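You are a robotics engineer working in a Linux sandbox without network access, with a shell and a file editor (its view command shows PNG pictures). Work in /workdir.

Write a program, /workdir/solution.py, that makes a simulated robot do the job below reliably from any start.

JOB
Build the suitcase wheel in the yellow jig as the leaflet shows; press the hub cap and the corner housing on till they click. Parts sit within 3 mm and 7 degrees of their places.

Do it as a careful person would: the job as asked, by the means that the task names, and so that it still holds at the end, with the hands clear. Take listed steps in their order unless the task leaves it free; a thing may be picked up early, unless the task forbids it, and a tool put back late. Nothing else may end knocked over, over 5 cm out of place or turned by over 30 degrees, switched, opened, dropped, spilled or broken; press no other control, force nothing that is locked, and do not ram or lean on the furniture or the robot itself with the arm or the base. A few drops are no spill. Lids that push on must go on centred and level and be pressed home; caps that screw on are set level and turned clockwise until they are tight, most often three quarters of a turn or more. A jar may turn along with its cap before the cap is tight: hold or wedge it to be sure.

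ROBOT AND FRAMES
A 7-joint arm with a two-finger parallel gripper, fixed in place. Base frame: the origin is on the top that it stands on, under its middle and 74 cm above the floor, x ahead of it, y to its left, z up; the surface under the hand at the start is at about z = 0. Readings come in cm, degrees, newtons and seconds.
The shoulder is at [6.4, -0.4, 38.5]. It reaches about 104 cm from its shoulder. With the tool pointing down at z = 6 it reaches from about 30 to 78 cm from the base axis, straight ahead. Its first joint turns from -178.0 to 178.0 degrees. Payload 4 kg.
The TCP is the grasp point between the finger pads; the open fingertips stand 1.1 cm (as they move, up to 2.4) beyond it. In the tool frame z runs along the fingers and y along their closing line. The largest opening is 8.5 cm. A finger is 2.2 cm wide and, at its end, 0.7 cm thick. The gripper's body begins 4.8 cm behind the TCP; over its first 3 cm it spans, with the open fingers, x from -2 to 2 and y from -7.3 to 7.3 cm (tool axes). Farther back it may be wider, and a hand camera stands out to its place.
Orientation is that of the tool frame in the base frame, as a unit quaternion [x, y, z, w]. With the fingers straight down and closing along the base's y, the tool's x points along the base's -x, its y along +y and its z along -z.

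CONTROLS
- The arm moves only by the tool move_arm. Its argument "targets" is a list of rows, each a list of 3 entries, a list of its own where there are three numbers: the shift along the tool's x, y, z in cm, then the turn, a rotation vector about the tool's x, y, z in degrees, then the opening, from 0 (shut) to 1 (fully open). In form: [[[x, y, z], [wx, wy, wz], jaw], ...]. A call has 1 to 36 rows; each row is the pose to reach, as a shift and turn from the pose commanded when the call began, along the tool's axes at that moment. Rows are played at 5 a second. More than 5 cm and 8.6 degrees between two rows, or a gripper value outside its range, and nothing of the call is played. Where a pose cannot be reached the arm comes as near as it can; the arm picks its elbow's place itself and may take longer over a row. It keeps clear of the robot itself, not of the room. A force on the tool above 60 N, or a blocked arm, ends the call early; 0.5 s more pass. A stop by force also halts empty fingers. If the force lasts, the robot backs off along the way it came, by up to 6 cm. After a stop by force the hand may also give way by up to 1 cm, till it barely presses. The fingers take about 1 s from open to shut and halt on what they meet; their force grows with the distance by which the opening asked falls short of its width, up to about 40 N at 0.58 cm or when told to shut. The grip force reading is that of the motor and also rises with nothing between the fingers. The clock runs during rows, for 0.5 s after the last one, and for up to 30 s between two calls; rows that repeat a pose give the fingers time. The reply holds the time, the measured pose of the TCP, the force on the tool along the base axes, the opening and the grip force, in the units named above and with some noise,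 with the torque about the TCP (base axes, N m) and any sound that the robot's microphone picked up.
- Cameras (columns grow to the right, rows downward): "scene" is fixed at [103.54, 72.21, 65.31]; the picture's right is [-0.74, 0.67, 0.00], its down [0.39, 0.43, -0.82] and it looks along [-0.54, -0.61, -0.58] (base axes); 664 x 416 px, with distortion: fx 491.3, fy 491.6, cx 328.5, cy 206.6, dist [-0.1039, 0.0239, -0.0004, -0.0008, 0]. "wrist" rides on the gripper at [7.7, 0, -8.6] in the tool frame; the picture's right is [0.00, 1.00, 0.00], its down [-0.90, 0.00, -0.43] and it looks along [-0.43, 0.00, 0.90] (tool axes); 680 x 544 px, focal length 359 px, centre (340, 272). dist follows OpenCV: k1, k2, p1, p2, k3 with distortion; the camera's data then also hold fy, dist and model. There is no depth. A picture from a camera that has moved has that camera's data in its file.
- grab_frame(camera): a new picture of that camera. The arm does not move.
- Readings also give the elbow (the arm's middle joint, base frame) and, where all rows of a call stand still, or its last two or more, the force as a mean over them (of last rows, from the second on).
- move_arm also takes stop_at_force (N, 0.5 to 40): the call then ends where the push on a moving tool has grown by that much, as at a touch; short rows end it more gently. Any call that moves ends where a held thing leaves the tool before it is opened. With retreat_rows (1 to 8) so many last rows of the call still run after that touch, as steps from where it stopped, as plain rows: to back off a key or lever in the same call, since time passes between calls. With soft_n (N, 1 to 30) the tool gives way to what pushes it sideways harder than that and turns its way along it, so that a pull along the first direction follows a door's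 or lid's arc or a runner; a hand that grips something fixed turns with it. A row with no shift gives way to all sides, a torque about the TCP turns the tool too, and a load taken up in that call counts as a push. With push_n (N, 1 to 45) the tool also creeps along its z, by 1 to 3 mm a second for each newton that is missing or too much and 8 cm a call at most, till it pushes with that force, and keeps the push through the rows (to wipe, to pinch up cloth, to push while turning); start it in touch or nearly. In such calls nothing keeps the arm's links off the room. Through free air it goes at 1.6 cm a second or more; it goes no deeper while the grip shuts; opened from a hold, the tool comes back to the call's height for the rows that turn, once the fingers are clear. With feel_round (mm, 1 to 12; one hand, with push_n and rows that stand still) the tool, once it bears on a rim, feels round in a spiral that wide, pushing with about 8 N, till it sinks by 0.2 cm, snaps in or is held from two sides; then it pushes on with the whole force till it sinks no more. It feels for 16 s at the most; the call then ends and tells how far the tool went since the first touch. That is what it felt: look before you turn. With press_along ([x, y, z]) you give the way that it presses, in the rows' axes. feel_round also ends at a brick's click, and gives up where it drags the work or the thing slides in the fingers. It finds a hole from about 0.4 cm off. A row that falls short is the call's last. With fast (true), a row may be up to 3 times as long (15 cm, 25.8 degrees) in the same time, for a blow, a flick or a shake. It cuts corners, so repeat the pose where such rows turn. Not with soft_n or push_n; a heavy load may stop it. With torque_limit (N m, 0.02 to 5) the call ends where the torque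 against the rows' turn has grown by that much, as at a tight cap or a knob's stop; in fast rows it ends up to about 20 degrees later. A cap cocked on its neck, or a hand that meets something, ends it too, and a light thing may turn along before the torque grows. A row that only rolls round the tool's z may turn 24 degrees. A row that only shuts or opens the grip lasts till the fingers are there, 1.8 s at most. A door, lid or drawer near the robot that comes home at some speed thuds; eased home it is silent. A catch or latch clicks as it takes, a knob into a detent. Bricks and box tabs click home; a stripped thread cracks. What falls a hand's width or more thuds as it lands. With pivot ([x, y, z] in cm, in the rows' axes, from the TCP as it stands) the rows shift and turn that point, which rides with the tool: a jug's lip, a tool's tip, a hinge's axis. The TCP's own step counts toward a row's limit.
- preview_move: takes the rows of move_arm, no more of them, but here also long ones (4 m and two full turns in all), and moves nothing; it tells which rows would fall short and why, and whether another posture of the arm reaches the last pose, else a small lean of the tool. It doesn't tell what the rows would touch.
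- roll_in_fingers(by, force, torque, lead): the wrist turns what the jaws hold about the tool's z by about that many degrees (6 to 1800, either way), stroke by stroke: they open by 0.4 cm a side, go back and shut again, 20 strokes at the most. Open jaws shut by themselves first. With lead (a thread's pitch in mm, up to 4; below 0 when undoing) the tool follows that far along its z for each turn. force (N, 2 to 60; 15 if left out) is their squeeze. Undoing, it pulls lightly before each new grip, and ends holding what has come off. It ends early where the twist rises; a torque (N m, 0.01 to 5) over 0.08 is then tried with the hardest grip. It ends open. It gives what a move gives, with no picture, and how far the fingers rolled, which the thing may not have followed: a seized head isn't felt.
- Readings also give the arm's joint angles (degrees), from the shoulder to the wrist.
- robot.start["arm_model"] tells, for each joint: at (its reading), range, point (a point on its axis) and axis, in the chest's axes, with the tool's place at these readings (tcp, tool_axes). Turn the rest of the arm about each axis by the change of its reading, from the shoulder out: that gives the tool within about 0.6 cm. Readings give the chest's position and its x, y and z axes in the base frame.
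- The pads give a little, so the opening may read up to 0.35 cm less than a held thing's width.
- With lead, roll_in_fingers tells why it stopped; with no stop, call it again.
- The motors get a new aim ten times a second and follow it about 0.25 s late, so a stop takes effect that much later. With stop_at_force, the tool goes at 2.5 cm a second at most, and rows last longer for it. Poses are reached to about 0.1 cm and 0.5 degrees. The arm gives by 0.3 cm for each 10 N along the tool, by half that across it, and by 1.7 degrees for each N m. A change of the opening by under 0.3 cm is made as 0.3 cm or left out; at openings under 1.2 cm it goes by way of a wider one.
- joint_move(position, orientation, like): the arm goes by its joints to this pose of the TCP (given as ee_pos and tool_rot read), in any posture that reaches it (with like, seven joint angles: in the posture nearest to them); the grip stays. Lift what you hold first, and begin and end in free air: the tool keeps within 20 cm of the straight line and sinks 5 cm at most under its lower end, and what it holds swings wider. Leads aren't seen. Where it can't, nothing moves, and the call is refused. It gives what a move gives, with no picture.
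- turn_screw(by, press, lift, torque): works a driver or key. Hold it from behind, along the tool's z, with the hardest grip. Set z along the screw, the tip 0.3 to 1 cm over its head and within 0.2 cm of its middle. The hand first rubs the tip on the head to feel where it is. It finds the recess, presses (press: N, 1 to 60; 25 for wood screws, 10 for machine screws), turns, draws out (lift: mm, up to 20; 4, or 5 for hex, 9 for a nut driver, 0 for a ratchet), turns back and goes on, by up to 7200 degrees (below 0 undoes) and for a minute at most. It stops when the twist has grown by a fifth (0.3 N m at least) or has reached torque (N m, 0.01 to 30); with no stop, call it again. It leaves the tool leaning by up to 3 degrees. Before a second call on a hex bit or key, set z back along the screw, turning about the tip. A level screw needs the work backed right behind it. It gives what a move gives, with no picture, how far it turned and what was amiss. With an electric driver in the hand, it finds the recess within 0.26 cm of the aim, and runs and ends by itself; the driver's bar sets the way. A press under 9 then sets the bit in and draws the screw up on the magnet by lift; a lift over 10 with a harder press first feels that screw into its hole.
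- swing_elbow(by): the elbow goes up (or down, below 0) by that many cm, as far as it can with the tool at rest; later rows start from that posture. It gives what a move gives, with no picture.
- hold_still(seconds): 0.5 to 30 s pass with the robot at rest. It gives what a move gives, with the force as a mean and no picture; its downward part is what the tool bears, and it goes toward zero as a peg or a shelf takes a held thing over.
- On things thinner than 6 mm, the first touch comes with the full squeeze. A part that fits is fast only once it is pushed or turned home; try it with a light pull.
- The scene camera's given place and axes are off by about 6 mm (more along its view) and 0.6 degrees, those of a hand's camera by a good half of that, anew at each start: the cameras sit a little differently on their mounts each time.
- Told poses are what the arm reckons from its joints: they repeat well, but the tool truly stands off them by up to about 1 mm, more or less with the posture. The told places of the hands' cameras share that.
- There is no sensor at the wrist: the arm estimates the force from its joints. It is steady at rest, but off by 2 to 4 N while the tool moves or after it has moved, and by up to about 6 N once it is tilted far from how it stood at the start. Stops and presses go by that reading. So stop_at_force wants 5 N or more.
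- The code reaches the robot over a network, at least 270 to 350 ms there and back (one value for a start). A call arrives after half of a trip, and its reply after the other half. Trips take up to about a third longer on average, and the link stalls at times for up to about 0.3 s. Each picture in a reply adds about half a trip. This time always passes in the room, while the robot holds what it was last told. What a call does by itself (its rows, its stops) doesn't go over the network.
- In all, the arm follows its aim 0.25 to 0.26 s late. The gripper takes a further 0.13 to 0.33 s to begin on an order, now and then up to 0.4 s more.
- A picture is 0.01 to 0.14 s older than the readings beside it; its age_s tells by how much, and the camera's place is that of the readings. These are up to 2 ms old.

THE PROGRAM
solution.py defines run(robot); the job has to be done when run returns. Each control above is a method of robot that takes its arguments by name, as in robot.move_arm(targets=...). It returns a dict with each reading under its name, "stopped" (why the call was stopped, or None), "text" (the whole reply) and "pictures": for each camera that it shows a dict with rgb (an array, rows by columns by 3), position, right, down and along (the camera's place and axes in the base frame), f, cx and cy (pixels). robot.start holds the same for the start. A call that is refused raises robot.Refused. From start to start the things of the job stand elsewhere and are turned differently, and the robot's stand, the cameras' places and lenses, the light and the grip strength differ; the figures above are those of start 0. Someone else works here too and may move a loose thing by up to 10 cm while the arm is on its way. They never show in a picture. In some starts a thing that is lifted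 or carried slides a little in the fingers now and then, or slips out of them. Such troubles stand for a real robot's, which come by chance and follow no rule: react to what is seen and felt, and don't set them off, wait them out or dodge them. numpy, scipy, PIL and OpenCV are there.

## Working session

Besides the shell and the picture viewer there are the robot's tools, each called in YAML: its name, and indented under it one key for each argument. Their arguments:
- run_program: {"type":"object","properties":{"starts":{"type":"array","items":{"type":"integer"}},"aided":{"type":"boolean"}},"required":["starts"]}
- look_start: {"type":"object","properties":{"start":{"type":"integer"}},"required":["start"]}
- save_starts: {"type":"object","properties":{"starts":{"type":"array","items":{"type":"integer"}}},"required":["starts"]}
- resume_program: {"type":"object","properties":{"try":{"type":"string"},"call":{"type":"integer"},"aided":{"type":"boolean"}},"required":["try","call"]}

Start 0 reads:
clock: 0.0
ee_pos: [31.15, 34.44, 29.88]
tool_rot: [0.0, 1.0, 0.0, 0.0]
contact_force: [0.0, 0.0, 0.0]
torque: [0.0, 0.0, 0.0]
finger_gap: 8.51
gripper_force: 0.0
joint angles: [47.5, 22.7, -8.6, 99.4, 3.9, 58.2, 122.6]
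elbow: [17.29, 11.49, 77.29]
chest position: [0.01, -0.01, 38.49]
chest axes: [[1.0, 0.0, 0.0], [0.0, 1.0, 0.0], [0.0, 0.0, 1.0]]
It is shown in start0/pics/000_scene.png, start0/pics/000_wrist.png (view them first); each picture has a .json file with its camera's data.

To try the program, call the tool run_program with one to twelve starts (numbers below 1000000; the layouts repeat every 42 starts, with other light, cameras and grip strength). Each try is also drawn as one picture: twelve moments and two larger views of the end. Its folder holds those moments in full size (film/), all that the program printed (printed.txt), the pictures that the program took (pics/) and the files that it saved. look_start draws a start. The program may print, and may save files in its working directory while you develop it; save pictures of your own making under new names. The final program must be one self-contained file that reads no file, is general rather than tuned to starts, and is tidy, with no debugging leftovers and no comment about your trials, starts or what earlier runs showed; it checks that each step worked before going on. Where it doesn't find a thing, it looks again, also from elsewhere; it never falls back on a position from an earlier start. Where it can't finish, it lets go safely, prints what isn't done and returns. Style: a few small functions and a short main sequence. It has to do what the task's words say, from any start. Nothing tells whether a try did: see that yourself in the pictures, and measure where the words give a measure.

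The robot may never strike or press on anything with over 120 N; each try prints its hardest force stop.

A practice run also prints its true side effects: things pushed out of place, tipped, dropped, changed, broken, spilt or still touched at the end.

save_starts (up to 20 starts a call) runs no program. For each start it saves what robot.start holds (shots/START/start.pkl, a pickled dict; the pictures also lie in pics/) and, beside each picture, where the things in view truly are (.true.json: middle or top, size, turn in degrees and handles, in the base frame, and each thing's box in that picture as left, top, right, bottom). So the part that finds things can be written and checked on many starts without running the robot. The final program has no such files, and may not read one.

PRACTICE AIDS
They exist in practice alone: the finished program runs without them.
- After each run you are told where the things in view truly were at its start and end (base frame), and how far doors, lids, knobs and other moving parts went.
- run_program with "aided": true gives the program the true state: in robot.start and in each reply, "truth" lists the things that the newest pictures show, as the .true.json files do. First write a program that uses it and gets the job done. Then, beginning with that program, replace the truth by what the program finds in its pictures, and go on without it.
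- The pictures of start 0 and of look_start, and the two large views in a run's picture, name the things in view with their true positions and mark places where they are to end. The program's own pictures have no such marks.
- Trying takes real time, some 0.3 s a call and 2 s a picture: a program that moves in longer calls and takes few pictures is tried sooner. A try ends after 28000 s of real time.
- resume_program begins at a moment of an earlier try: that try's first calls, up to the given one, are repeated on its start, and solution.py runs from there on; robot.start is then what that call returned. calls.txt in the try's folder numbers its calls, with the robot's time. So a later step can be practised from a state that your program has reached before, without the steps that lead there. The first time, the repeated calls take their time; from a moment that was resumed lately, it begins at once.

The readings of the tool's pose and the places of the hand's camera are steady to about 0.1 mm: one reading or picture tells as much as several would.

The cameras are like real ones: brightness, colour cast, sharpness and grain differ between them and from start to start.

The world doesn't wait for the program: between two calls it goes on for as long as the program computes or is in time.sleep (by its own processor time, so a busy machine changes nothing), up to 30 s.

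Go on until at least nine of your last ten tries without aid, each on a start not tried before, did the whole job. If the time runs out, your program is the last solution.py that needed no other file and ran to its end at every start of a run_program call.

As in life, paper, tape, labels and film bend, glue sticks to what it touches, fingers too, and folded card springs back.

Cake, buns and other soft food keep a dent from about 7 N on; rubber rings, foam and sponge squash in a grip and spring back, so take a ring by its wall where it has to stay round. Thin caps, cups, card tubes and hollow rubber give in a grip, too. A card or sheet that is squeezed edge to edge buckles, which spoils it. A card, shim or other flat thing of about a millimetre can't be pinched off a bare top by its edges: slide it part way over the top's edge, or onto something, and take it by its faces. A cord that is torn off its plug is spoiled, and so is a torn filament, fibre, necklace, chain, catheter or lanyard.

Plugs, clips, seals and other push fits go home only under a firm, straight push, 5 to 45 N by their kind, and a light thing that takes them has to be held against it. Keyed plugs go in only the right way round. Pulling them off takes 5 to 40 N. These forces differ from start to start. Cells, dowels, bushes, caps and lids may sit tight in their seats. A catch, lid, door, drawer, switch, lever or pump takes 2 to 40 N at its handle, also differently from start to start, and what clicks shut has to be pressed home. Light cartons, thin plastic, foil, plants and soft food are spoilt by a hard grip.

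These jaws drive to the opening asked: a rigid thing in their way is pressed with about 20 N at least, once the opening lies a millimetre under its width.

```bash
cd /workdir; ls -laR . | head -50; cat start0/pics/*.json; nproc; python3 -V
```

```text
.:
total 16
drwxr-xr-x  4 agent agent 4096 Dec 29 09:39 .
drwxr-xr-x 22 root  root  4096 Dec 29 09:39 ..
drwxr-xr-x  2 agent agent 4096 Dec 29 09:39 pics
drwxr-xr-x  3 agent agent 4096 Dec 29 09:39 start0

./pics:
total 8
drwxr-xr-x 2 agent agent 4096 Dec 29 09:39 .
drwxr-xr-x 4 agent agent 4096 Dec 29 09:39 ..

./start0:
total 12
drwxr-xr-x 3 agent agent 4096 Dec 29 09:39 .
drwxr-xr-x 4 agent agent 4096 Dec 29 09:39 ..
drwxr-xr-x 2 agent agent 4096 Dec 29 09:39 pics

./start0/pics:
total 748
drwxr-xr-x 2 agent agent   4096 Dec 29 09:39 .
drwxr-xr-x 3 agent agent   4096 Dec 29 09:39 ..
-rw-r--r-- 1 agent agent    275 Jan  1  1970 000_scene.json
-rw-r--r-- 1 agent agent 363795 Jan  1  1970 000_scene.png
-rw-r--r-- 1 agent agent    192 Jan  1  1970 000_wrist.json
-rw-r--r-- 1 agent agent 381900 Jan  1  1970 000_wrist.png
{"position": [103.54, 72.21, 65.31], "right": [-0.7442, 0.6679, 0.0], "down": [0.3867, 0.4309, -0.8154], "along": [-0.5446, -0.6068, -0.579], "f": 491.3, "cx": 328.5, "cy": 206.6, "fy": 491.6, "dist": [-0.1039, 0.0239, -0.0004, -0.0008, 0], "model": "radial", "age_s": 0.124}{"position": [23.41, 34.43, 38.5], "right": [0.0016, 1.0, 0.0002], "down": [0.9027, -0.0015, 0.4301], "along": [0.4301, -0.0005, -0.9027], "f": 358.7, "cx": 340.0, "cy": 272.0, "age_s": 0.122}2
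Python 3.13.15
```

View /workdir/start0/pics/000_scene.png

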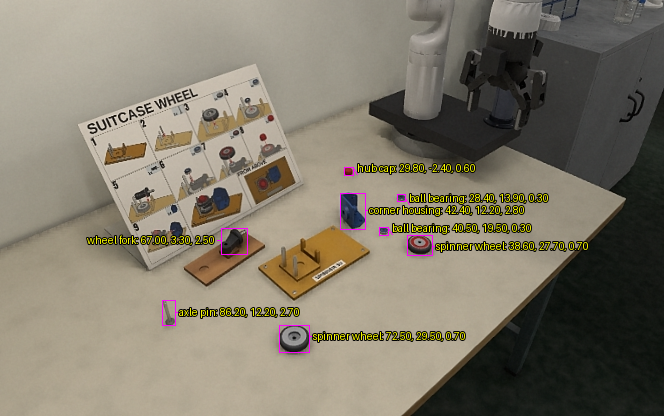

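View /workdir/start0/pics/000_wrist.png

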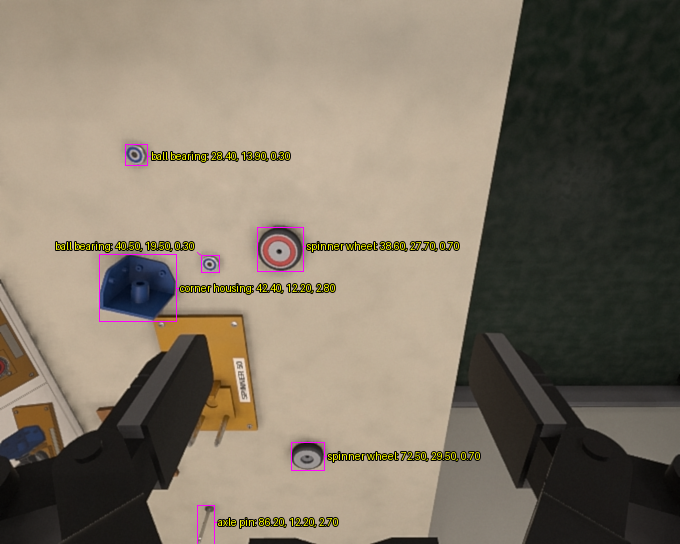

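save_starts:
  starts: [0,1,2,3,4,5,6,7,8,9,10,11,12,13,14,15,16,17,18,19]

```text
shots/0: start.pkl, pics/000_scene.true.json, pics/000_wrist.true.json
shots/1: start.pkl, pics/000_scene.true.json, pics/000_wrist.true.json
shots/2: start.pkl, pics/000_scene.true.json, pics/000_wrist.true.json
shots/3: start.pkl, pics/000_scene.true.json, pics/000_wrist.true.json
shots/4: start.pkl, pics/000_scene.true.json, pics/000_wrist.true.json
shots/5: start.pkl, pics/000_scene.true.json, pics/000_wrist.true.json
shots/6: start.pkl, pics/000_scene.true.json, pics/000_wrist.true.json
shots/7: start.pkl, pics/000_scene.true.json, pics/000_wrist.true.json
shots/8: start.pkl, pics/000_scene.true.json, pics/000_wrist.true.json
shots/9: start.pkl, pics/000_scene.true.json, pics/000_wrist.true.json
shots/10: start.pkl, pics/000_scene.true.json, pics/000_wrist.true.json
shots/11: start.pkl, pics/000_scene.true.json, pics/000_wrist.true.json
shots/12: start.pkl, pics/000_scene.true.json, pics/000_wrist.true.json
shots/13: start.pkl, pics/000_scene.true.json, pics/000_wrist.true.json
shots/14: start.pkl, pics/000_scene.true.json, pics/000_wrist.true.json
shots/15: start.pkl, pics/000_scene.true.json, pics/000_wrist.true.json
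shots/16: start.pkl, pics/000_scene.true.json, pics/000_wrist.true.json
shots/17: start.pkl, pics/000_scene.true.json, pics/000_wrist.true.json
shots/18: start.pkl, pics/000_scene.true.json, pics/000_wrist.true.json
shots/19: start.pkl, pics/000_scene.true.json, pics/000_wrist.true.json
```

look_start:
  start: 1

```text
clock: 0.0
ee_pos: [44.87, 10.1, 37.11]
tool_rot: [0.0, 1.0, 0.0, 0.0]
contact_force: [0.0, 0.0, 0.0]
torque: [0.0, 0.0, 0.0]
finger_gap: 8.53
gripper_force: 0.0
joint angles: [-19.3, 20.7, -46.3, 94.7, 15.7, 71.3, 149.8]
elbow: [19.39, -5.48, 78.0]
chest position: [0.0, 0.01, 38.48]
chest axes: [[1.0, 0.0004, 0.0], [-0.0004, 1.0, 0.0], [0.0, 0.0, 1.0]]
pictures: runs/002_start1/pics/000_scene.png, runs/002_start1/pics/000_wrist.png
```

```bash
cd /workdir; cat shots/0/pics/000_scene.true.json; echo; cat shots/0/pics/000_wrist.true.json; echo; ls shots/0/pics; python3 -c "
import pickle
d=pickle.load(open('shots/0/start.pkl','rb'))
for k,v in d.items():
    if k=='pictures':
        for c,p in v.items(): print(c,{a:(b if a!='rgb' else b.shape) for a,b in p.items()})
    else: print(k,v)
"; pip list 2>/dev/null
```

```text
{"time_s": 0.0, "things": [{"name": "axle pin", "centre": [86.2, 12.2, 2.7], "size": [1.6, 1.6, 5.4], "yaw": 20.0, "tilt": 0, "foot_top_z": [0.0, 5.5], "box": [162, 300, 175, 325]}, {"name": "spinner wheel", "centre": [72.5, 29.5, 0.7], "size": [5.0, 5.0, 1.3], "yaw": -55.0, "tilt": 0, "foot_top_z": [0.0, 1.3], "box": [279, 325, 309, 352]}, {"name": "ball bearing", "centre": [40.5, 19.5, 0.3], "size": [1.9, 1.9, 0.6], "yaw": 111.0, "tilt": 0, "foot_top_z": [0.0, 0.6], "box": [379, 227, 388, 235]}, {"name": "wheel fork", "centre": [67.0, 3.3, 2.5], "size": [3.4, 3.8, 7.3], "yaw": 24.0, "tilt": 90, "foot_top_z": [0.8, 4.2], "box": [221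, 228, 247, 254]}, {"name": "ball bearing", "centre": [28.4, 13.9, 0.3], "size": [1.9, 1.9, 0.6], "yaw": -10.0, "tilt": 0, "foot_top_z": [0.0, 0.6], "box": [397, 194, 405, 201]}, {"name": "spinner wheel", "centre": [38.6, 27.7, 0.7], "size": [5.0, 5.0, 1.3], "yaw": 178.0, "tilt": 180, "foot_top_z": [0.0, 1.3], "box": [407, 235, 432, 255]}, {"name": "hub cap", "centre": [29.8, -2.4, 0.6], "size": [2.2, 2.2, 1.1], "yaw": 161.0, "tilt": 0, "foot_top_z": [0.0, 1.1], "box": [344, 167, 353, 175]}, {"name": "corner housing", "centre": [42.4, 12.2, 2.8], "size": [5.6, 5.6, 4.8], "yaw": -163.0, "tilt": 90, "foot_top_z": [0.0, 5.6], "box": [340, 193, 365, 229]}]}
{"time_s": 0.0, "things": [{"name": "axle pin", "centre": [86.2, 12.2, 2.7], "size": [1.6, 1.6, 5.4], "yaw": 20.0, "tilt": 0, "foot_top_z": [0.0, 5.5], "box": [197, 505, 214, 544]}, {"name": "spinner wheel", "centre": [72.5, 29.5, 0.7], "size": [5.0, 5.0, 1.3], "yaw": -55.0, "tilt": 0, "foot_top_z": [0.0, 1.3], "box": [291, 442, 324, 470]}, {"name": "ball bearing", "centre": [40.5, 19.5, 0.3], "size": [1.9, 1.9, 0.6], "yaw": 111.0, "tilt": 0, "foot_top_z": [0.0, 0.6], "box": [201, 255, 219, 272]}, {"name": "wheel fork", "centre": [67.0, 3.3, 2.5], "size": [3.4, 3.8, 7.3], "yaw": 24.0, "tilt": 90, "foot_top_z": [0.8, 4.2]}, {"name": "ball bearing", "centre": [28.4, 13.9, 0.3], "size": [1.9, 1.9, 0.6], "yaw": -10.0, "tilt": 0, "foot_top_z": [0.0, 0.6], "box": [125, 144, 147, 165]}, {"name": "spinner wheel", "centre": [38.6, 27.7, 0.7], "size": [5.0, 5.0, 1.3], "yaw": 178.0, "tilt": 180, "foot_top_z": [0.0, 1.3], "box": [257, 227, 303, 271]}, {"name": "hub cap", "centre": [29.8, -2.4, 0.6], "size": [2.2, 2.2, 1.1], "yaw": 161.0, "tilt": 0, "foot_top_z": [0.0, 1.1]}, {"name": "corner housing", "centre": [42.4, 12.2, 2.8], "size":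 [5.6, 5.6, 4.8], "yaw": -163.0, "tilt": 90, "foot_top_z": [0.0, 5.6], "box": [99, 254, 176, 321]}]}
000_scene.json
000_scene.png
000_scene.true.json
000_wrist.json
000_wrist.png
000_wrist.true.json
stopped None
text clock: 0.0
ee_pos: [31.15, 34.44, 29.88]
tool_rot: [0.0, 1.0, 0.0, 0.0]
contact_force: [0.0, 0.0, 0.0]
torque: [0.0, 0.0, 0.0]
finger_gap: 8.51
gripper_force: 0.0
joint angles: [47.5, 22.7, -8.6, 99.4, 3.9, 58.2, 122.6]
elbow: [17.29, 11.49, 77.29]
chest position: [0.01, -0.01, 38.49]
chest axes: [[1.0, 0.0, 0.0], [0.0, 1.0, 0.0], [0.0, 0.0, 1.0]]
clock 0.0
ee_pos [31.15, 34.44, 29.88]
tool_rot [0.0, 1.0, 0.0, 0.0]
contact_force [0.0, 0.0, 0.0]
torque [0.0, 0.0, 0.0]
finger_gap 8.51
gripper_force 0.0
joint angles [47.5, 22.7, -8.6, 99.4, 3.9, 58.2, 122.6]
elbow [17.29, 11.49, 77.29]
chest position [0.01, -0.01, 38.49]
chest axes [[1.0, 0.0, 0.0], [0.0, 1.0, 0.0], [0.0, 0.0, 1.0]]
scene {'position': array([103.54,  72.21,  65.31]), 'right': array([-0.7442,  0.6679,  0.    ]), 'down': array([ 0.3867,  0.4309, -0.8154]), 'along': array([-0.5446, -0.6068, -0.579 ]), 'f': 491.3, 'cx': 328.5, 'cy': 206.6, 'fy': 491.6, 'dist': array([-0.1039,  0.0239, -0.0004, -0.0008,  0.    ]), 'model': 'radial', 'age_s': 0.124, 'rgb': (416, 664, 3)}
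wrist {'position': array([23.41, 34.43, 38.5 ]), 'right': array([1.6e-03, 1.0e+00, 2.0e-04]), 'down': array([ 0.9027, -0.0015,  0.4301]), 'along': array([ 4.301e-01, -5.000e-04, -9.027e-01]), 'f': 358.7, 'cx': 340.0, 'cy': 272.0, 'age_s': 0.122, 'rgb': (544, 680, 3)}
arm_model {'at': [47.48, 22.67, -8.56, 99.36, 3.88, 58.24, 122.57], 'range': [[-175.0, 175.0], [-126.0, 126.0], [-175.0, 175.0], [2.0, 145.0], [-175.0, 175.0], [-117.0, 117.0], [-175.0, 175.0]], 'point': [[6.0, 0.0, -12.83], [6.4, -0.36, 0.0], [12.35, 5.18, 19.42], [17.3, 11.52, 38.87], [26.32, 26.82, 27.94], [31.16, 34.42, 22.36], [31.15, 34.43, 5.62]], 'axis': [[0.0, 0.0, 1.0], [-0.7371, 0.6758, 0.0], [-0.2605, -0.2841, -0.9227], [-0.8217, 0.5671, 0.0574], [-0.4579, -0.7167, 0.5261], [-0.8428, 0.5383, -0.0002], [-0.0004, -0.0002, 1.0]], 'slides': [False, False, False, False, False, False, False], 'tcp': [31.15, 34.44, -8.59], 'tool_axes': [[-1.0, 0.0, -0.0004], [0.0, 1.0, 0.0002], [0.0004, 0.0002, -1.0]]}
```

View /workdir/runs/002_start1/pics/000_scene.png

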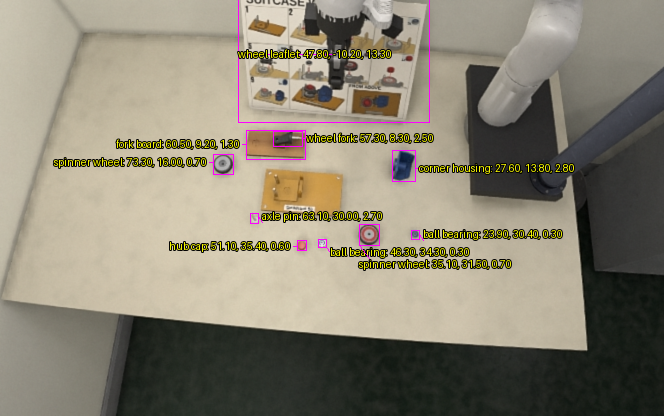

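View /workdir/runs/002_start1/pics/000_wrist.png

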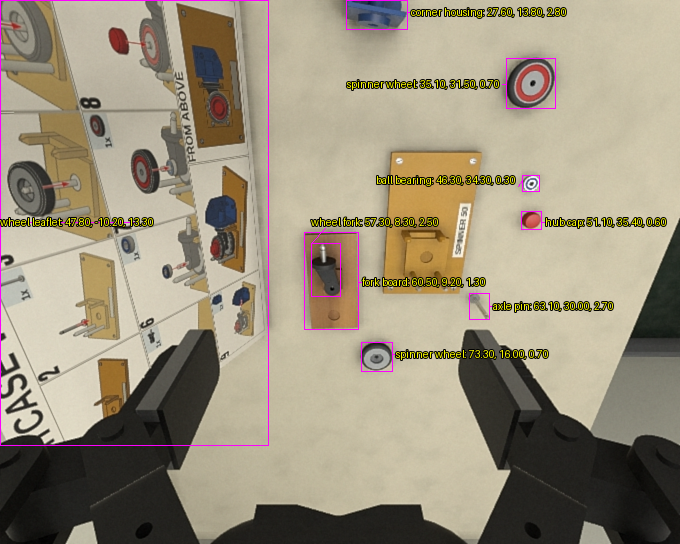

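save_starts:
  starts: [20,21,22,23,24,25,26,27,28,29,30,31]

```text
shots/20: start.pkl, pics/000_scene.true.json, pics/000_wrist.true.json
shots/21: start.pkl, pics/000_scene.true.json, pics/000_wrist.true.json
shots/22: start.pkl, pics/000_scene.true.json, pics/000_wrist.true.json
shots/23: start.pkl, pics/000_scene.true.json, pics/000_wrist.true.json
shots/24: start.pkl, pics/000_scene.true.json, pics/000_wrist.true.json
shots/25: start.pkl, pics/000_scene.true.json, pics/000_wrist.true.json
shots/26: start.pkl, pics/000_scene.true.json, pics/000_wrist.true.json
shots/27: start.pkl, pics/000_scene.true.json, pics/000_wrist.true.json
shots/28: start.pkl, pics/000_scene.true.json, pics/000_wrist.true.json
shots/29: start.pkl, pics/000_scene.true.json, pics/000_wrist.true.json
shots/30: start.pkl, pics/000_scene.true.json, pics/000_wrist.true.json
shots/31: start.pkl, pics/000_scene.true.json, pics/000_wrist.true.json
```

```bash
cd /workdir; mkdir -p tools view; cat > tools/mont.py <<'E'
import sys,cv2,numpy as np
def mont(files,out,cols=3,scale=1.0,labels=None):
    ims=[cv2.imread(f) if isinstance(f,str) else f for f in files]
    ims=[cv2.resize(i,None,fx=scale,fy=scale,interpolation=cv2.INTER_AREA if scale<1 else cv2.INTER_CUBIC) for i in ims]
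    h=max(i.shape[0] for i in ims); w=max(i.shape[1] for i in ims)
    rows=(len(ims)+cols-1)//cols
    M=np.zeros((rows*h,cols*w,3),np.uint8)
    for k,i in enumerate(ims):
        i=i.copy()
        t=labels[k] if labels else (files[k][-30:] if isinstance(files[k],str) else str(k))
        cv2.putText(i,t,(3,14),0,0.45,(0,255,255),1)
        M[k//cols*h:k//cols*h+i.shape[0],k%cols*w:k%cols*w+i.shape[1]]=i
    cv2.imwrite(out,M)
if __name__=='__main__':
    mont(sys.argv[4:],sys.argv[1],int(sys.argv[2]),float(sys.argv[3]))
E
python3 tools/mont.py view/m1.png 3 1 $(for i in 2 3 4 5 6 7 8 9 10; do echo shots/$i/pics/000_scene.png; done)
python3 tools/mont.py view/m2.png 3 1 $(for i in 11 12 13 14 15 16 17 18 19; do echo shots/$i/pics/000_scene.png; done)
python3 -c "import cv2,scipy,numpy,PIL;print(cv2.__version__,scipy.__version__,numpy.__version__)"; python3 -c "import matplotlib" ; python3 -c "import torch"; free -g
```

```text
4.12.0 1.16.1 2.3.5
               total        used        free      shared  buff/cache   available
Mem:               3           0           3           0           0           3
Swap:              0           0           0Traceback (most recent call last):
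  File "<string>", line 1, in <module>
    import matplotlib
ModuleNotFoundError: No module named 'matplotlib'
Traceback (most recent call last):
  File "<string>", line 1, in <module>
    import torch
ModuleNotFoundError: No module named 'torch'
```

View /workdir/view/m1.png

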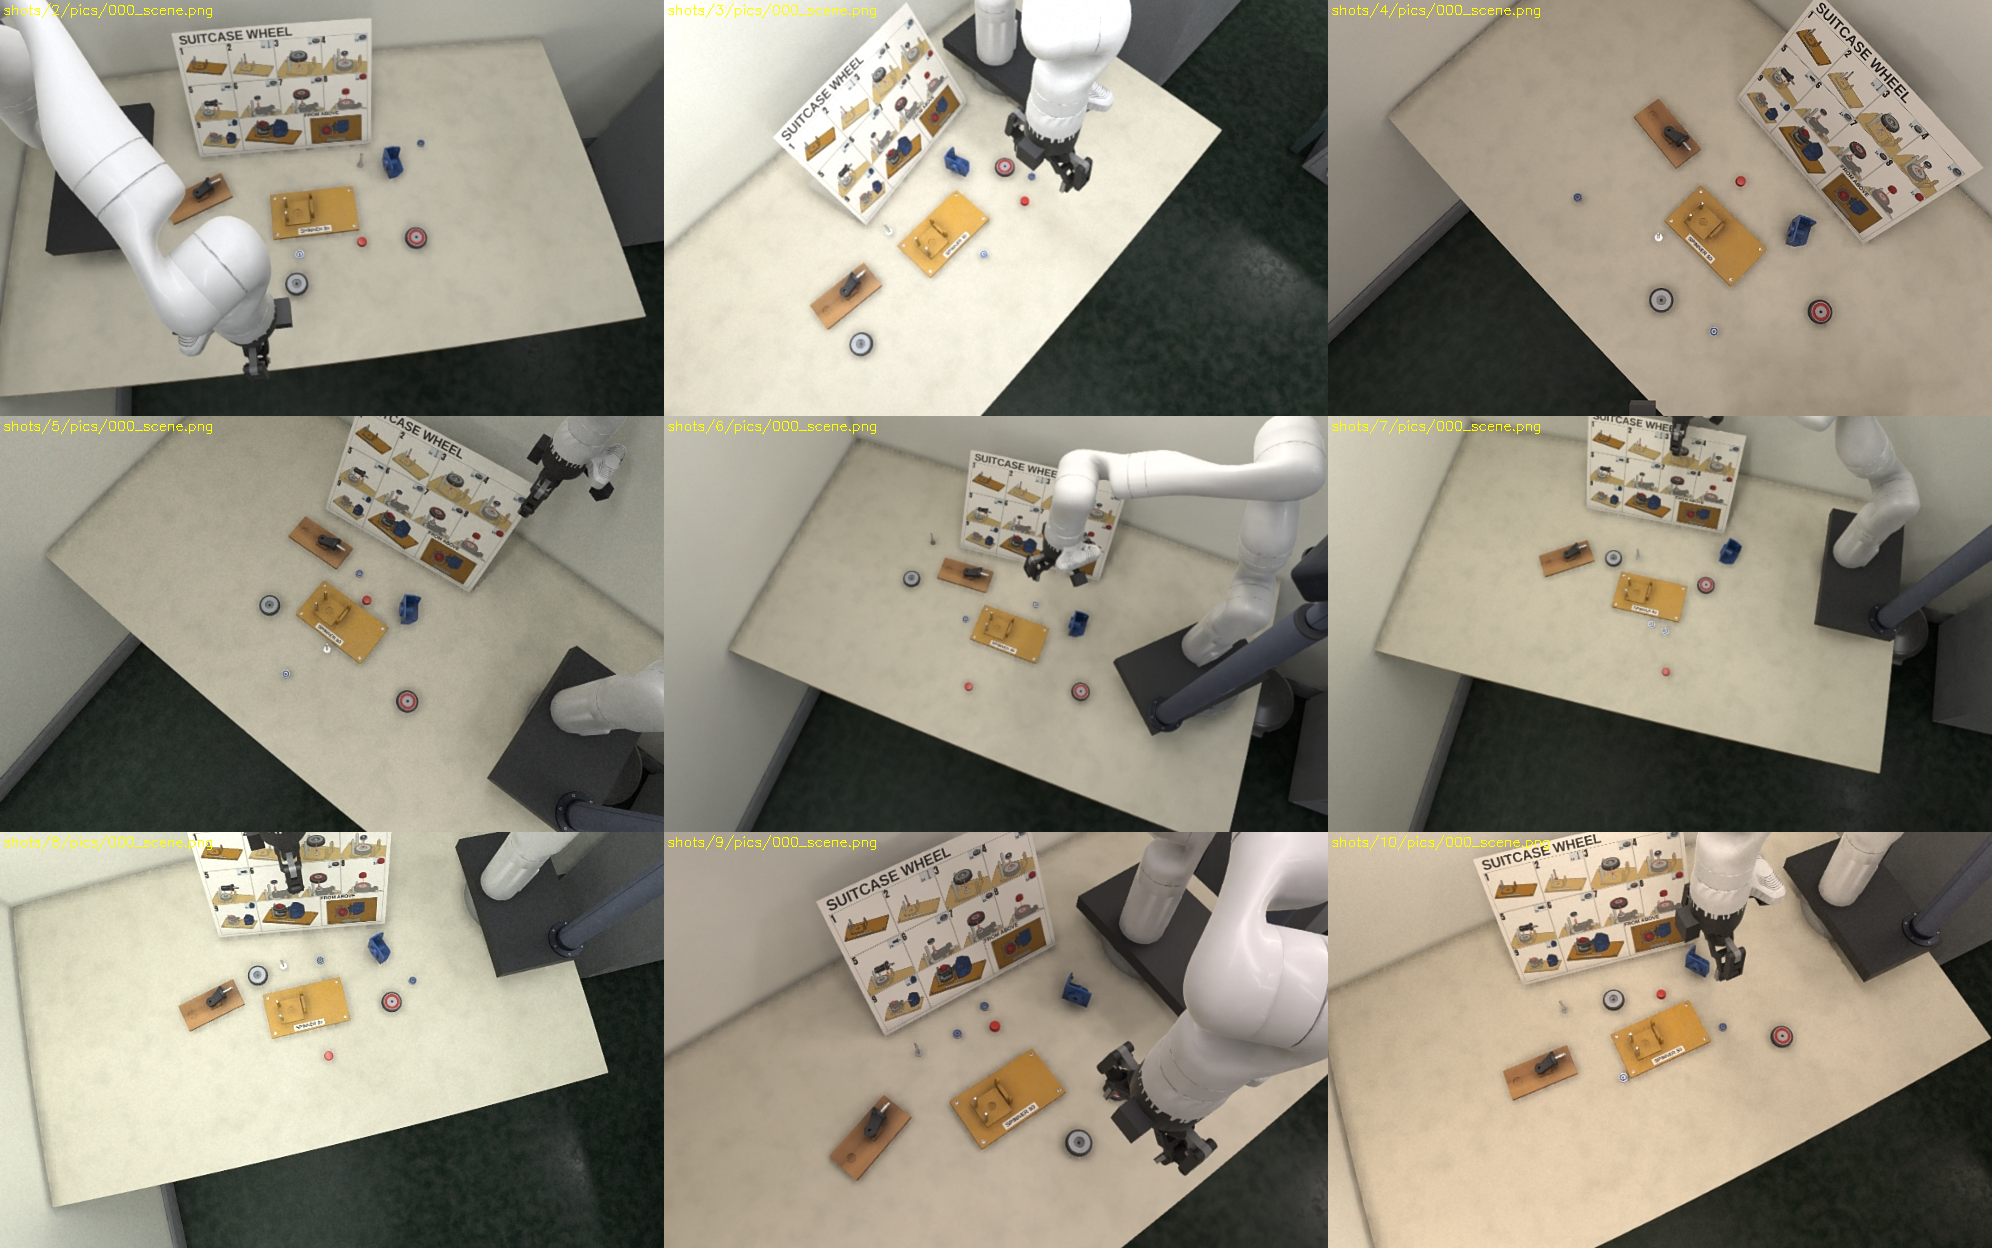

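View /workdir/view/m2.png

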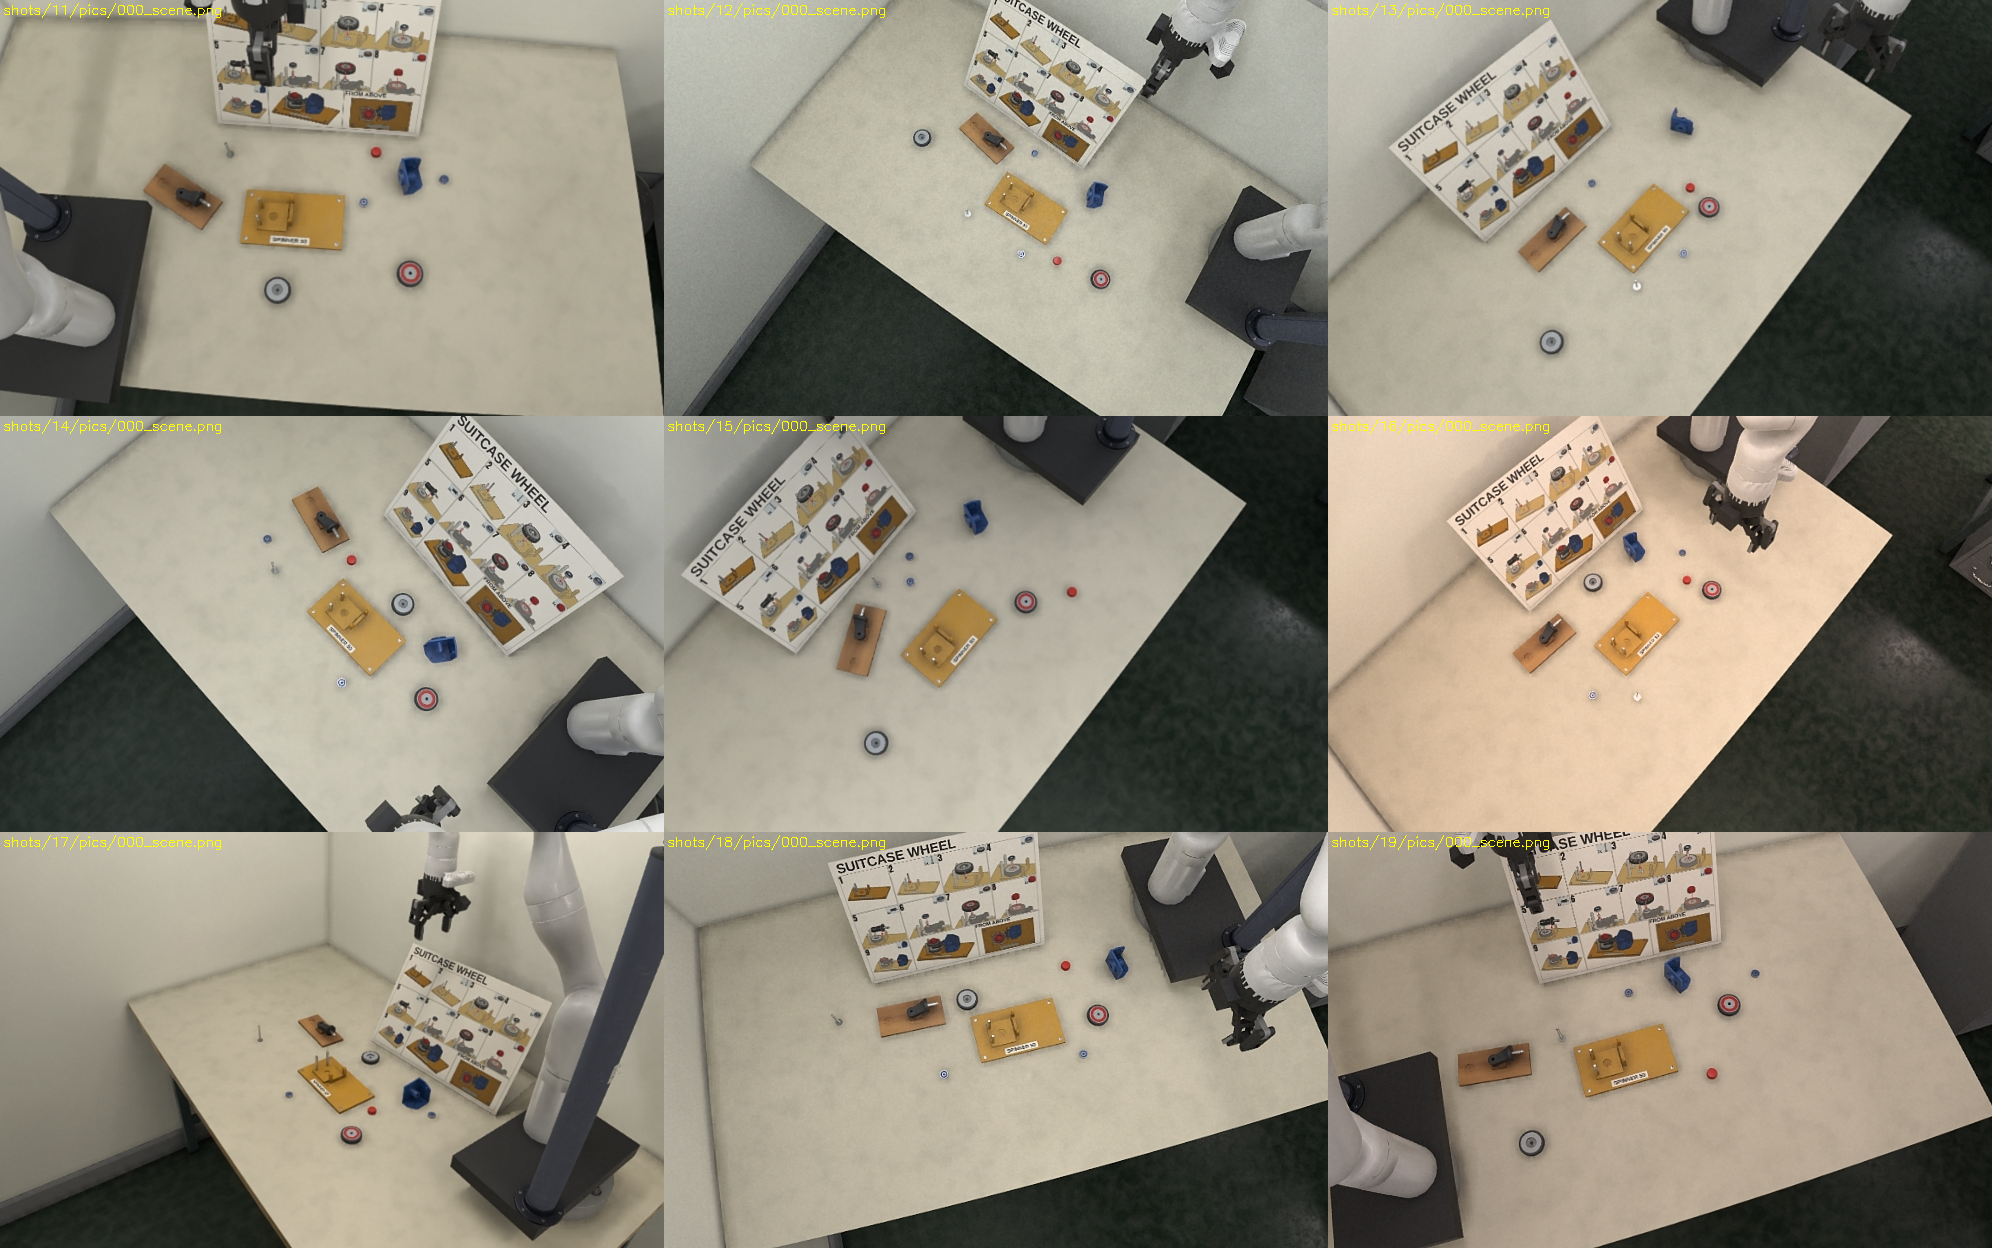

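```bash
cd /workdir; cat > tools/tab.py <<'E'
import json,pickle,numpy as np
for s in range(32):
    d=pickle.load(open(f'shots/{s}/start.pkl','rb'))
    th={}
    for c in ('scene','wrist'):
        for t in json.load(open(f'shots/{s}/pics/000_{c}.true.json'))['things']:
            th[(t['name'],tuple(t['centre']))]=t
    out=[]
    for (n,c),t in sorted(th.items()):
        out.append(f"{n.split()[-1][:4]}{'' if n!='spinner wheel' else ('R' if t['tilt']>90 else 'G')}({c[0]:.0f},{c[1]:.0f}"+(f",{t['yaw']:.0f}" if n.split()[-1] in('fork','housing','jig','board','leaflet') else '')+')')
    print(s,[round(x) for x in d['ee_pos']],d['tool_rot'] if d['tool_rot']!=[0,1,0,0] else '',' '.join(out))
names={}
for s in range(32):
    for c in ('scene','wrist'):
        for t in json.load(open(f'shots/{s}/pics/000_{c}.true.json'))['things']:
            names.setdefault(t['name'],set()).add((tuple(t['size']),t['tilt'],tuple(t['foot_top_z']),t['centre'][2],tuple(t.keys())))
for n,v in names.items(): print(n,{x[:4] for x in v})
E
python3 tools/tab.py
```

```text
0 [31, 34, 30]  pin(86,12) bear(28,14) bear(40,20) hous(42,12,-163) cap(30,-2) wheeR(39,28) wheeG(72,30) fork(67,3,24)
1 [45, 10, 37]  pin(63,30) bear(24,30) bear(46,34) hous(28,14,-156) boar(60,9,-178) cap(51,35) wheeR(35,32) wheeG(73,16) fork(57,8,19) leaf(48,-10,179)
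2 [37, -37, 30]  pin(60,4) bear(44,-17) bear(76,8) hous(68,3,41) cap(58,-15) wheeG(42,-23) wheeR(70,-16) fork(24,2,-142)
3 [35, 37, 36]  pin(56,12) bear(22,28) bear(45,32) hous(32,12,-132) cap(28,30) wheeR(25,21) wheeG(77,27) fork(70,16,11)
4 [21, 42, 30]  pin(53,40) bear(34,28) bear(61,57) hous(54,10,-76) cap(65,22) wheeR(37,6) wheeG(40,39) fork(74,35,55)
5 [39, -24, 29] [-0.001, 1.0, 0.0, 0.0] pin(56,19) bear(60,30) bear(61,-0) hous(46,0,-113) cap(56,4) wheeR(34,18) wheeG(73,20) fork(71,-2,19) leaf(59,-21,-175)
6 [31, 33, 33]  pin(68,51) bear(37,32) bear(41,51) hous(26,24,-97) boar(54,46,-132) cap(23,58) wheeR(9,31) wheeG(59,61) fork(52,43,65) leaf(57,22,-128)
7 [57, -10, 30] [-0.001, 1.0, 0.0, 0.0] pin(64,11) bear(51,31) bear(55,30) hous(38,4,-163) cap(48,42) wheeR(42,15) wheeG(70,13) fork(81,14,50) leaf(62,-12,-178)
8 [54, -1, 35]  pin(60,5) bear(30,16) bear(51,6) hous(36,7,-128) boar(80,11,-167) cap(55,30) wheeR(37,20) wheeG(67,6) fork(77,9,30) leaf(52,-12,172)
9 [44, 32, 36] [-0.001, 1.0, 0.001, 0.0] pin(57,-6) bear(40,-7) bear(48,-5) hous(22,2,-116) cap(41,-2) wheeR(29,22) wheeG(42,27) fork(70,2,35)
10 [49, 12, 32] [0.001, 1.0, 0.0, 0.0] pin(74,-4) bear(44,16) bear(68,17) hous(41,-0,-115) cap(52,2) wheeR(33,23) wheeG(63,-1) fork(81,7,15) leaf(58,-20,170)
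11 [36, 36, 35]  pin(24,36) bear(51,28) bear(67,34) hous(60,33,46) boar(15,26,-29) cap(53,39) wheeG(36,9) wheeR(61,14) fork(18,26,168) leaf(41,52,0)
12 [48, -6, 36] [-0.001, 1.0, -0.001, 0.001] pin(69,32) bear(52,33) bear(64,8) hous(43,9,-125) cap(43,29) wheeR(31,27) wheeG(92,22) fork(74,11,6) leaf(70,-7,176)
13 [18, 38, 35]  pin(69,30) bear(56,33) bear(57,5) hous(30,12,-125) cap(43,24) wheeR(44,30) wheeG(89,24) fork(70,7,15)
14 [25, 39, 36]  pin(74,21) bear(46,28) bear(81,17) hous(36,8,177) cap(64,7) wheeR(31,17) wheeG(49,6) fork(73,5,2)
15 [40, -22, 34] [0.0, 1.0, 0.001, 0.001] pin(53,-3) bear(44,-2) bear(48,2) hous(28,4,-172) cap(27,31) wheeR(36,25) wheeG(79,20) fork(62,0,43) leaf(56,-17,-177)
16 [36, 29, 29] [0.002, 1.0, 0.0, -0.001] pin(69,33) bear(33,15) bear(76,25) hous(41,6,-160) cap(38,22) wheeR(36,28) wheeG(55,4) fork(72,6,14)
17 [53, -8, 35] [-0.001, 1.0, -0.001, 0.0] pin(80,29) bear(30,9) bear(55,34) hous(36,9,-143) cap(39,20) wheeR(35,29) wheeG(55,8) fork(71,11,13) leaf(43,-10,-172)
18 [20, 37, 35]  pin(87,10) bear(34,31) bear(66,28) hous(20,13,-138) cap(32,9) wheeR(28,23) wheeG(57,12) fork(67,12,15)
19 [40, 35, 32] [0.0, 1.0, -0.001, -0.001] pin(36,22) bear(52,28) bear(81,24) hous(64,28,55) boar(21,20,-6) cap(64,5) wheeG(26,2) wheeR(72,19) fork(25,20,-169) leaf(56,44,-2)
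20 [51, 16, 31]  pin(68,4) bear(28,16) bear(57,7) hous(41,13,-133) boar(80,18,175) cap(42,19) wheeR(36,22) wheeG(51,9) fork(77,17,12) leaf(61,-10,178)
21 [30, 38, 31]  pin(55,11) bear(52,27) bear(73,26) hous(41,-4,-85) cap(38,-12) wheeR(21,5) wheeG(58,41) fork(63,16,86)
22 [15, -43, 36] [0.0, 1.0, -0.001, 0.0] pin(20,-65) bear(8,-62) bear(32,-45) hous(11,-37,153) cap(19,-22) wheeR(26,-34) wheeG(39,-66) fork(12,-73,-76) leaf(-9,-46,94)
23 [-8, 47, 34]  pin(41,60) bear(11,61) bear(38,55) hous(25,34,-86) cap(16,59) wheeR(18,30) wheeG(21,72) fork(37,69,66)
24 [25, 35, 37]  pin(63,14) bear(31,7) bear(72,21) hous(25,6,-116) cap(41,2) wheeR(28,21) wheeG(45,29) fork(64,2,20)
25 [15, 45, 36]  pin(40,30) bear(51,11) bear(66,29) hous(47,45,82) cap(61,44) wheeG(31,29) wheeR(54,38) fork(30,11,-97) leaf(20,43,49)
26 [50, 12, 35] [0.0, 1.0, 0.001, 0.0] pin(79,26) bear(25,16) bear(30,12) hous(37,18,-120) boar(72,5,-160) cap(48,3) wheeR(30,28) wheeG(57,30) fork(69,4,37) leaf(46,-14,-178)
27 [54, 9, 27]  pin(77,17) bear(44,16) bear(61,10) hous(34,14,-118) boar(78,10,-172) cap(41,8) wheeR(45,32) wheeG(84,30) fork(75,8,25) leaf(64,-8,175)
28 [47, 15, 37] [-0.001, 1.0, 0.0, 0.0] pin(59,26) bear(65,29) bear(73,31) hous(30,7,-163) cap(39,1) wheeR(32,24) wheeG(51,7) fork(75,2,12) leaf(47,-16,-175)
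29 [30, 40, 34] [0.0, 1.0, 0.001, 0.0] pin(71,16) bear(45,14) bear(54,31) hous(30,11,-146) cap(47,31) wheeR(33,34) wheeG(78,22) fork(78,10,13)
30 [29, 31, 29] [0.0, 1.0, 0.001, 0.001] pin(74,25) bear(56,13) bear(61,37) hous(39,11,-173) cap(29,24) wheeR(43,32) wheeG(80,36) fork(74,14,19)
31 [44, 30, 37] [0.001, 1.0, -0.001, 0.001] pin(83,24) bear(50,31) bear(62,5) hous(28,9,-122) cap(35,23) wheeR(26,18) wheeG(53,9) fork(72,11,20)
axle pin {((1.6, 1.6, 5.4), 0, (0.0, 5.5), 2.7)}
spinner wheel {((5.0, 5.0, 1.3), 0, (0.0, 1.3), 0.7), ((5.0, 5.0, 1.3), 180, (0.0, 1.3), 0.7)}
ball bearing {((1.9, 1.9, 0.6), 0, (0.0, 0.6), 0.3)}
wheel fork {((3.4, 3.8, 7.3), 90, (0.8, 4.2), 2.5)}
hub cap {((2.2, 2.2, 1.1), 0, (0.0, 1.1), 0.6)}
corner housing {((5.6, 5.6, 4.8), 90, (0.0, 5.6), 2.8)}
wheel leaflet {((42.0, 19.3, 26.5), 0, (0.0, 26.5), 13.3)}
fork board {((15.0, 7.0, 2.5), 0, (0.0, 2.5), 1.3)}
```

```bash
cd /workdir
cat > lib0.py <<'E'
import numpy as np, cv2, json, pickle
from scipy.spatial.transform import Rotation as Rot, Slerp
CAM_P=np.array([7.7,0,-8.6]); CAM_R=np.array([[0,1,0],[-0.9027,0,-0.4301],[-0.4301,0,0.9027]]).T
def unit(v):
    v=np.asarray(v,float); return v/np.linalg.norm(v)
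def down(yaw,tilt=0):
    """tool down; yaw = heading away from camera side"""
    return (Rot.from_euler('z',yaw,degrees=True)*Rot.from_euler('y',180-tilt,degrees=True)).as_matrix()
class Arm:
    def __init__(s,robot):
        s.r=robot; s.last=robot.start; s.jaw=1.0; s.sync(); s.n=0
    def sync(s):
        s.p=np.array(s.last['ee_pos'],float); s.R=Rot.from_quat(s.last['tool_rot']).as_matrix()
    def rows(s,p,R,step=4.0,turn=8.0):
        d=s.R.T@(np.asarray(p,float)-s.p); w=Rot.from_matrix(s.R.T@R).as_rotvec(degrees=True)
        n=max(1,int(np.ceil(max(np.linalg.norm(d)/step,np.linalg.norm(w)/turn))))
        return d,w,n
    def go(s,p,R=None,jaw=None,step=4.0,hold=1,verbose=True,**kw):
        R=s.R if R is None else R; p=np.asarray(p,float)
        if jaw is not None: s.jaw=jaw
        while True:
            d,w,n=s.rows(p,R,step)
            m=min(n,36-hold)
            rows=[[list(d*k/n),list(w*k/n),s.jaw] for k in range(1,m+1)]
            rows+=[rows[-1]]*hold
            s.last=s.r.move_arm(targets=rows,**kw)
            s.p=s.p+s.R@(d*m/n); s.R=s.R@Rot.from_rotvec(w*m/n,degrees=True).as_matrix()
            if s.last['stopped'] or m==n: break
        e=np.array(s.last['ee_pos'])-s.p
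        if verbose: print('go',np.round(p,2),'err',np.round(e,2),'rot',round(np.degrees(Rot.from_matrix(s.R.T@Rot.from_quat(s.last['tool_rot']).as_matrix()).magnitude()),2),'F',s.last['contact_force'],'gap',s.last['finger_gap'],s.last['gripper_force'],s.last['stopped'] or '')
        if s.last['stopped'] or np.linalg.norm(e)>0.6 and not kw: s.sync()
        return s.last
    def cam_at(s,target,along,right,dist):
        a=unit(along); r=unit(np.asarray(right)-a*(a@np.asarray(right,float))); d=np.cross(a,r)
        R=np.array([r,d,a]).T@CAM_R.T
        return np.asarray(target)-a*dist-R@CAM_P,R
    def snap(s,name,cam='wrist'):
        g=s.r.grab_frame(camera=cam); pic=g['pictures'][cam]
        cv2.imwrite(f'x_{name}.png',pic['rgb'][...,::-1])
        pickle.dump(dict(pic=pic,truth=g.get('truth'),ee=g.get('ee_pos'),rot=g.get('tool_rot')),open(f'x_{name}.pkl','wb'))
        return g
E
cat lib0.py > solution.py; cat >> solution.py <<'E'
def run(robot):
    a=Arm(robot)
    print(robot.start.get('truth'))
    r=a.go([48,20,32],down(0)); print(r['text']); print(r.keys(), r['pictures'].keys())
    g=a.snap('top'); print(g['text'],g.keys())
    a.go([48,22,30],down(-90))
    n=unit([0,np.cos(np.radians(28)),np.sin(np.radians(28))])
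    for k,(x,z,dist) in enumerate([(48,13,38),(58,19,23),(48,19,23),(38,19,23),(38,11,23),(48,11,23),(58,11,23)]):
        y=-0.8-z*0.53
        al=unit([0,-np.cos(np.radians(32)),-np.sin(np.radians(32))])
        p,R=a.cam_at([x,y,z-2],al,[-1,0,0],dist)
        print(p,R[:,2])
        a.go(p,R)
        a.snap(f'leaf{k}')
E
python3 -c "
exec(open('lib0.py').read())
print(down(0),down(0,20))
class A: pass
al=unit([0,-np.cos(np.radians(32)),-np.sin(np.radians(32))])
print(Arm.cam_at(None,[48,-7,11],al,[-1,0,0],23))
print(Arm.cam_at(None,[48,-7,11],al,[1,0,0],23))
"
```

```text
[[-1.0000000e+00  0.0000000e+00  1.2246468e-16]
 [ 0.0000000e+00  1.0000000e+00  0.0000000e+00]
 [-1.2246468e-16  0.0000000e+00 -1.0000000e+00]] [[-0.93969262  0.          0.34202014]
 [ 0.          1.          0.        ]
 [-0.34202014  0.         -0.93969262]]
(array([48.        ,  4.83624238, 14.56149948]), array([[ 0.        , -1.        ,  0.        ],
       [-0.11361263,  0.        , -0.99345129],
       [ 0.99345129,  0.        , -0.11361263]]))
(array([48.        ,  1.38972167, 20.07708557]), array([[ 0.        ,  1.        ,  0.        ],
       [ 0.84310361,  0.        , -0.53761474],
       [-0.53761474,  0.        , -0.84310361]]))
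```

```bash
cd /workdir; cat lib0.py > solution.py; cat >> solution.py <<'E'
def run(robot):
    a=Arm(robot)
    r=a.go([48,20,32],down(0)); print(r['text']); print(r.keys(), r['pictures'].keys())
    g=a.snap('top'); print(g['text'],g.keys())
    a.go([48,22,30],down(-90))
    for k,(x,z,dist) in enumerate([(48,19,36),(58,21,21),(48,21,21),(38,21,21),(38,12,21),(48,12,21),(58,12,21)]):
        y=-0.8-z*0.53
        al=unit([0,-np.cos(np.radians(35)),-np.sin(np.radians(35))])
        p,R=a.cam_at([x,y,z],al,[1,0,0],dist)
        print(p,R[:,2])
        a.go(p,R)
        a.snap(f'leaf{k}')
    a.go([50,20,25],down(-90))
E
```

```text
(no output)
```

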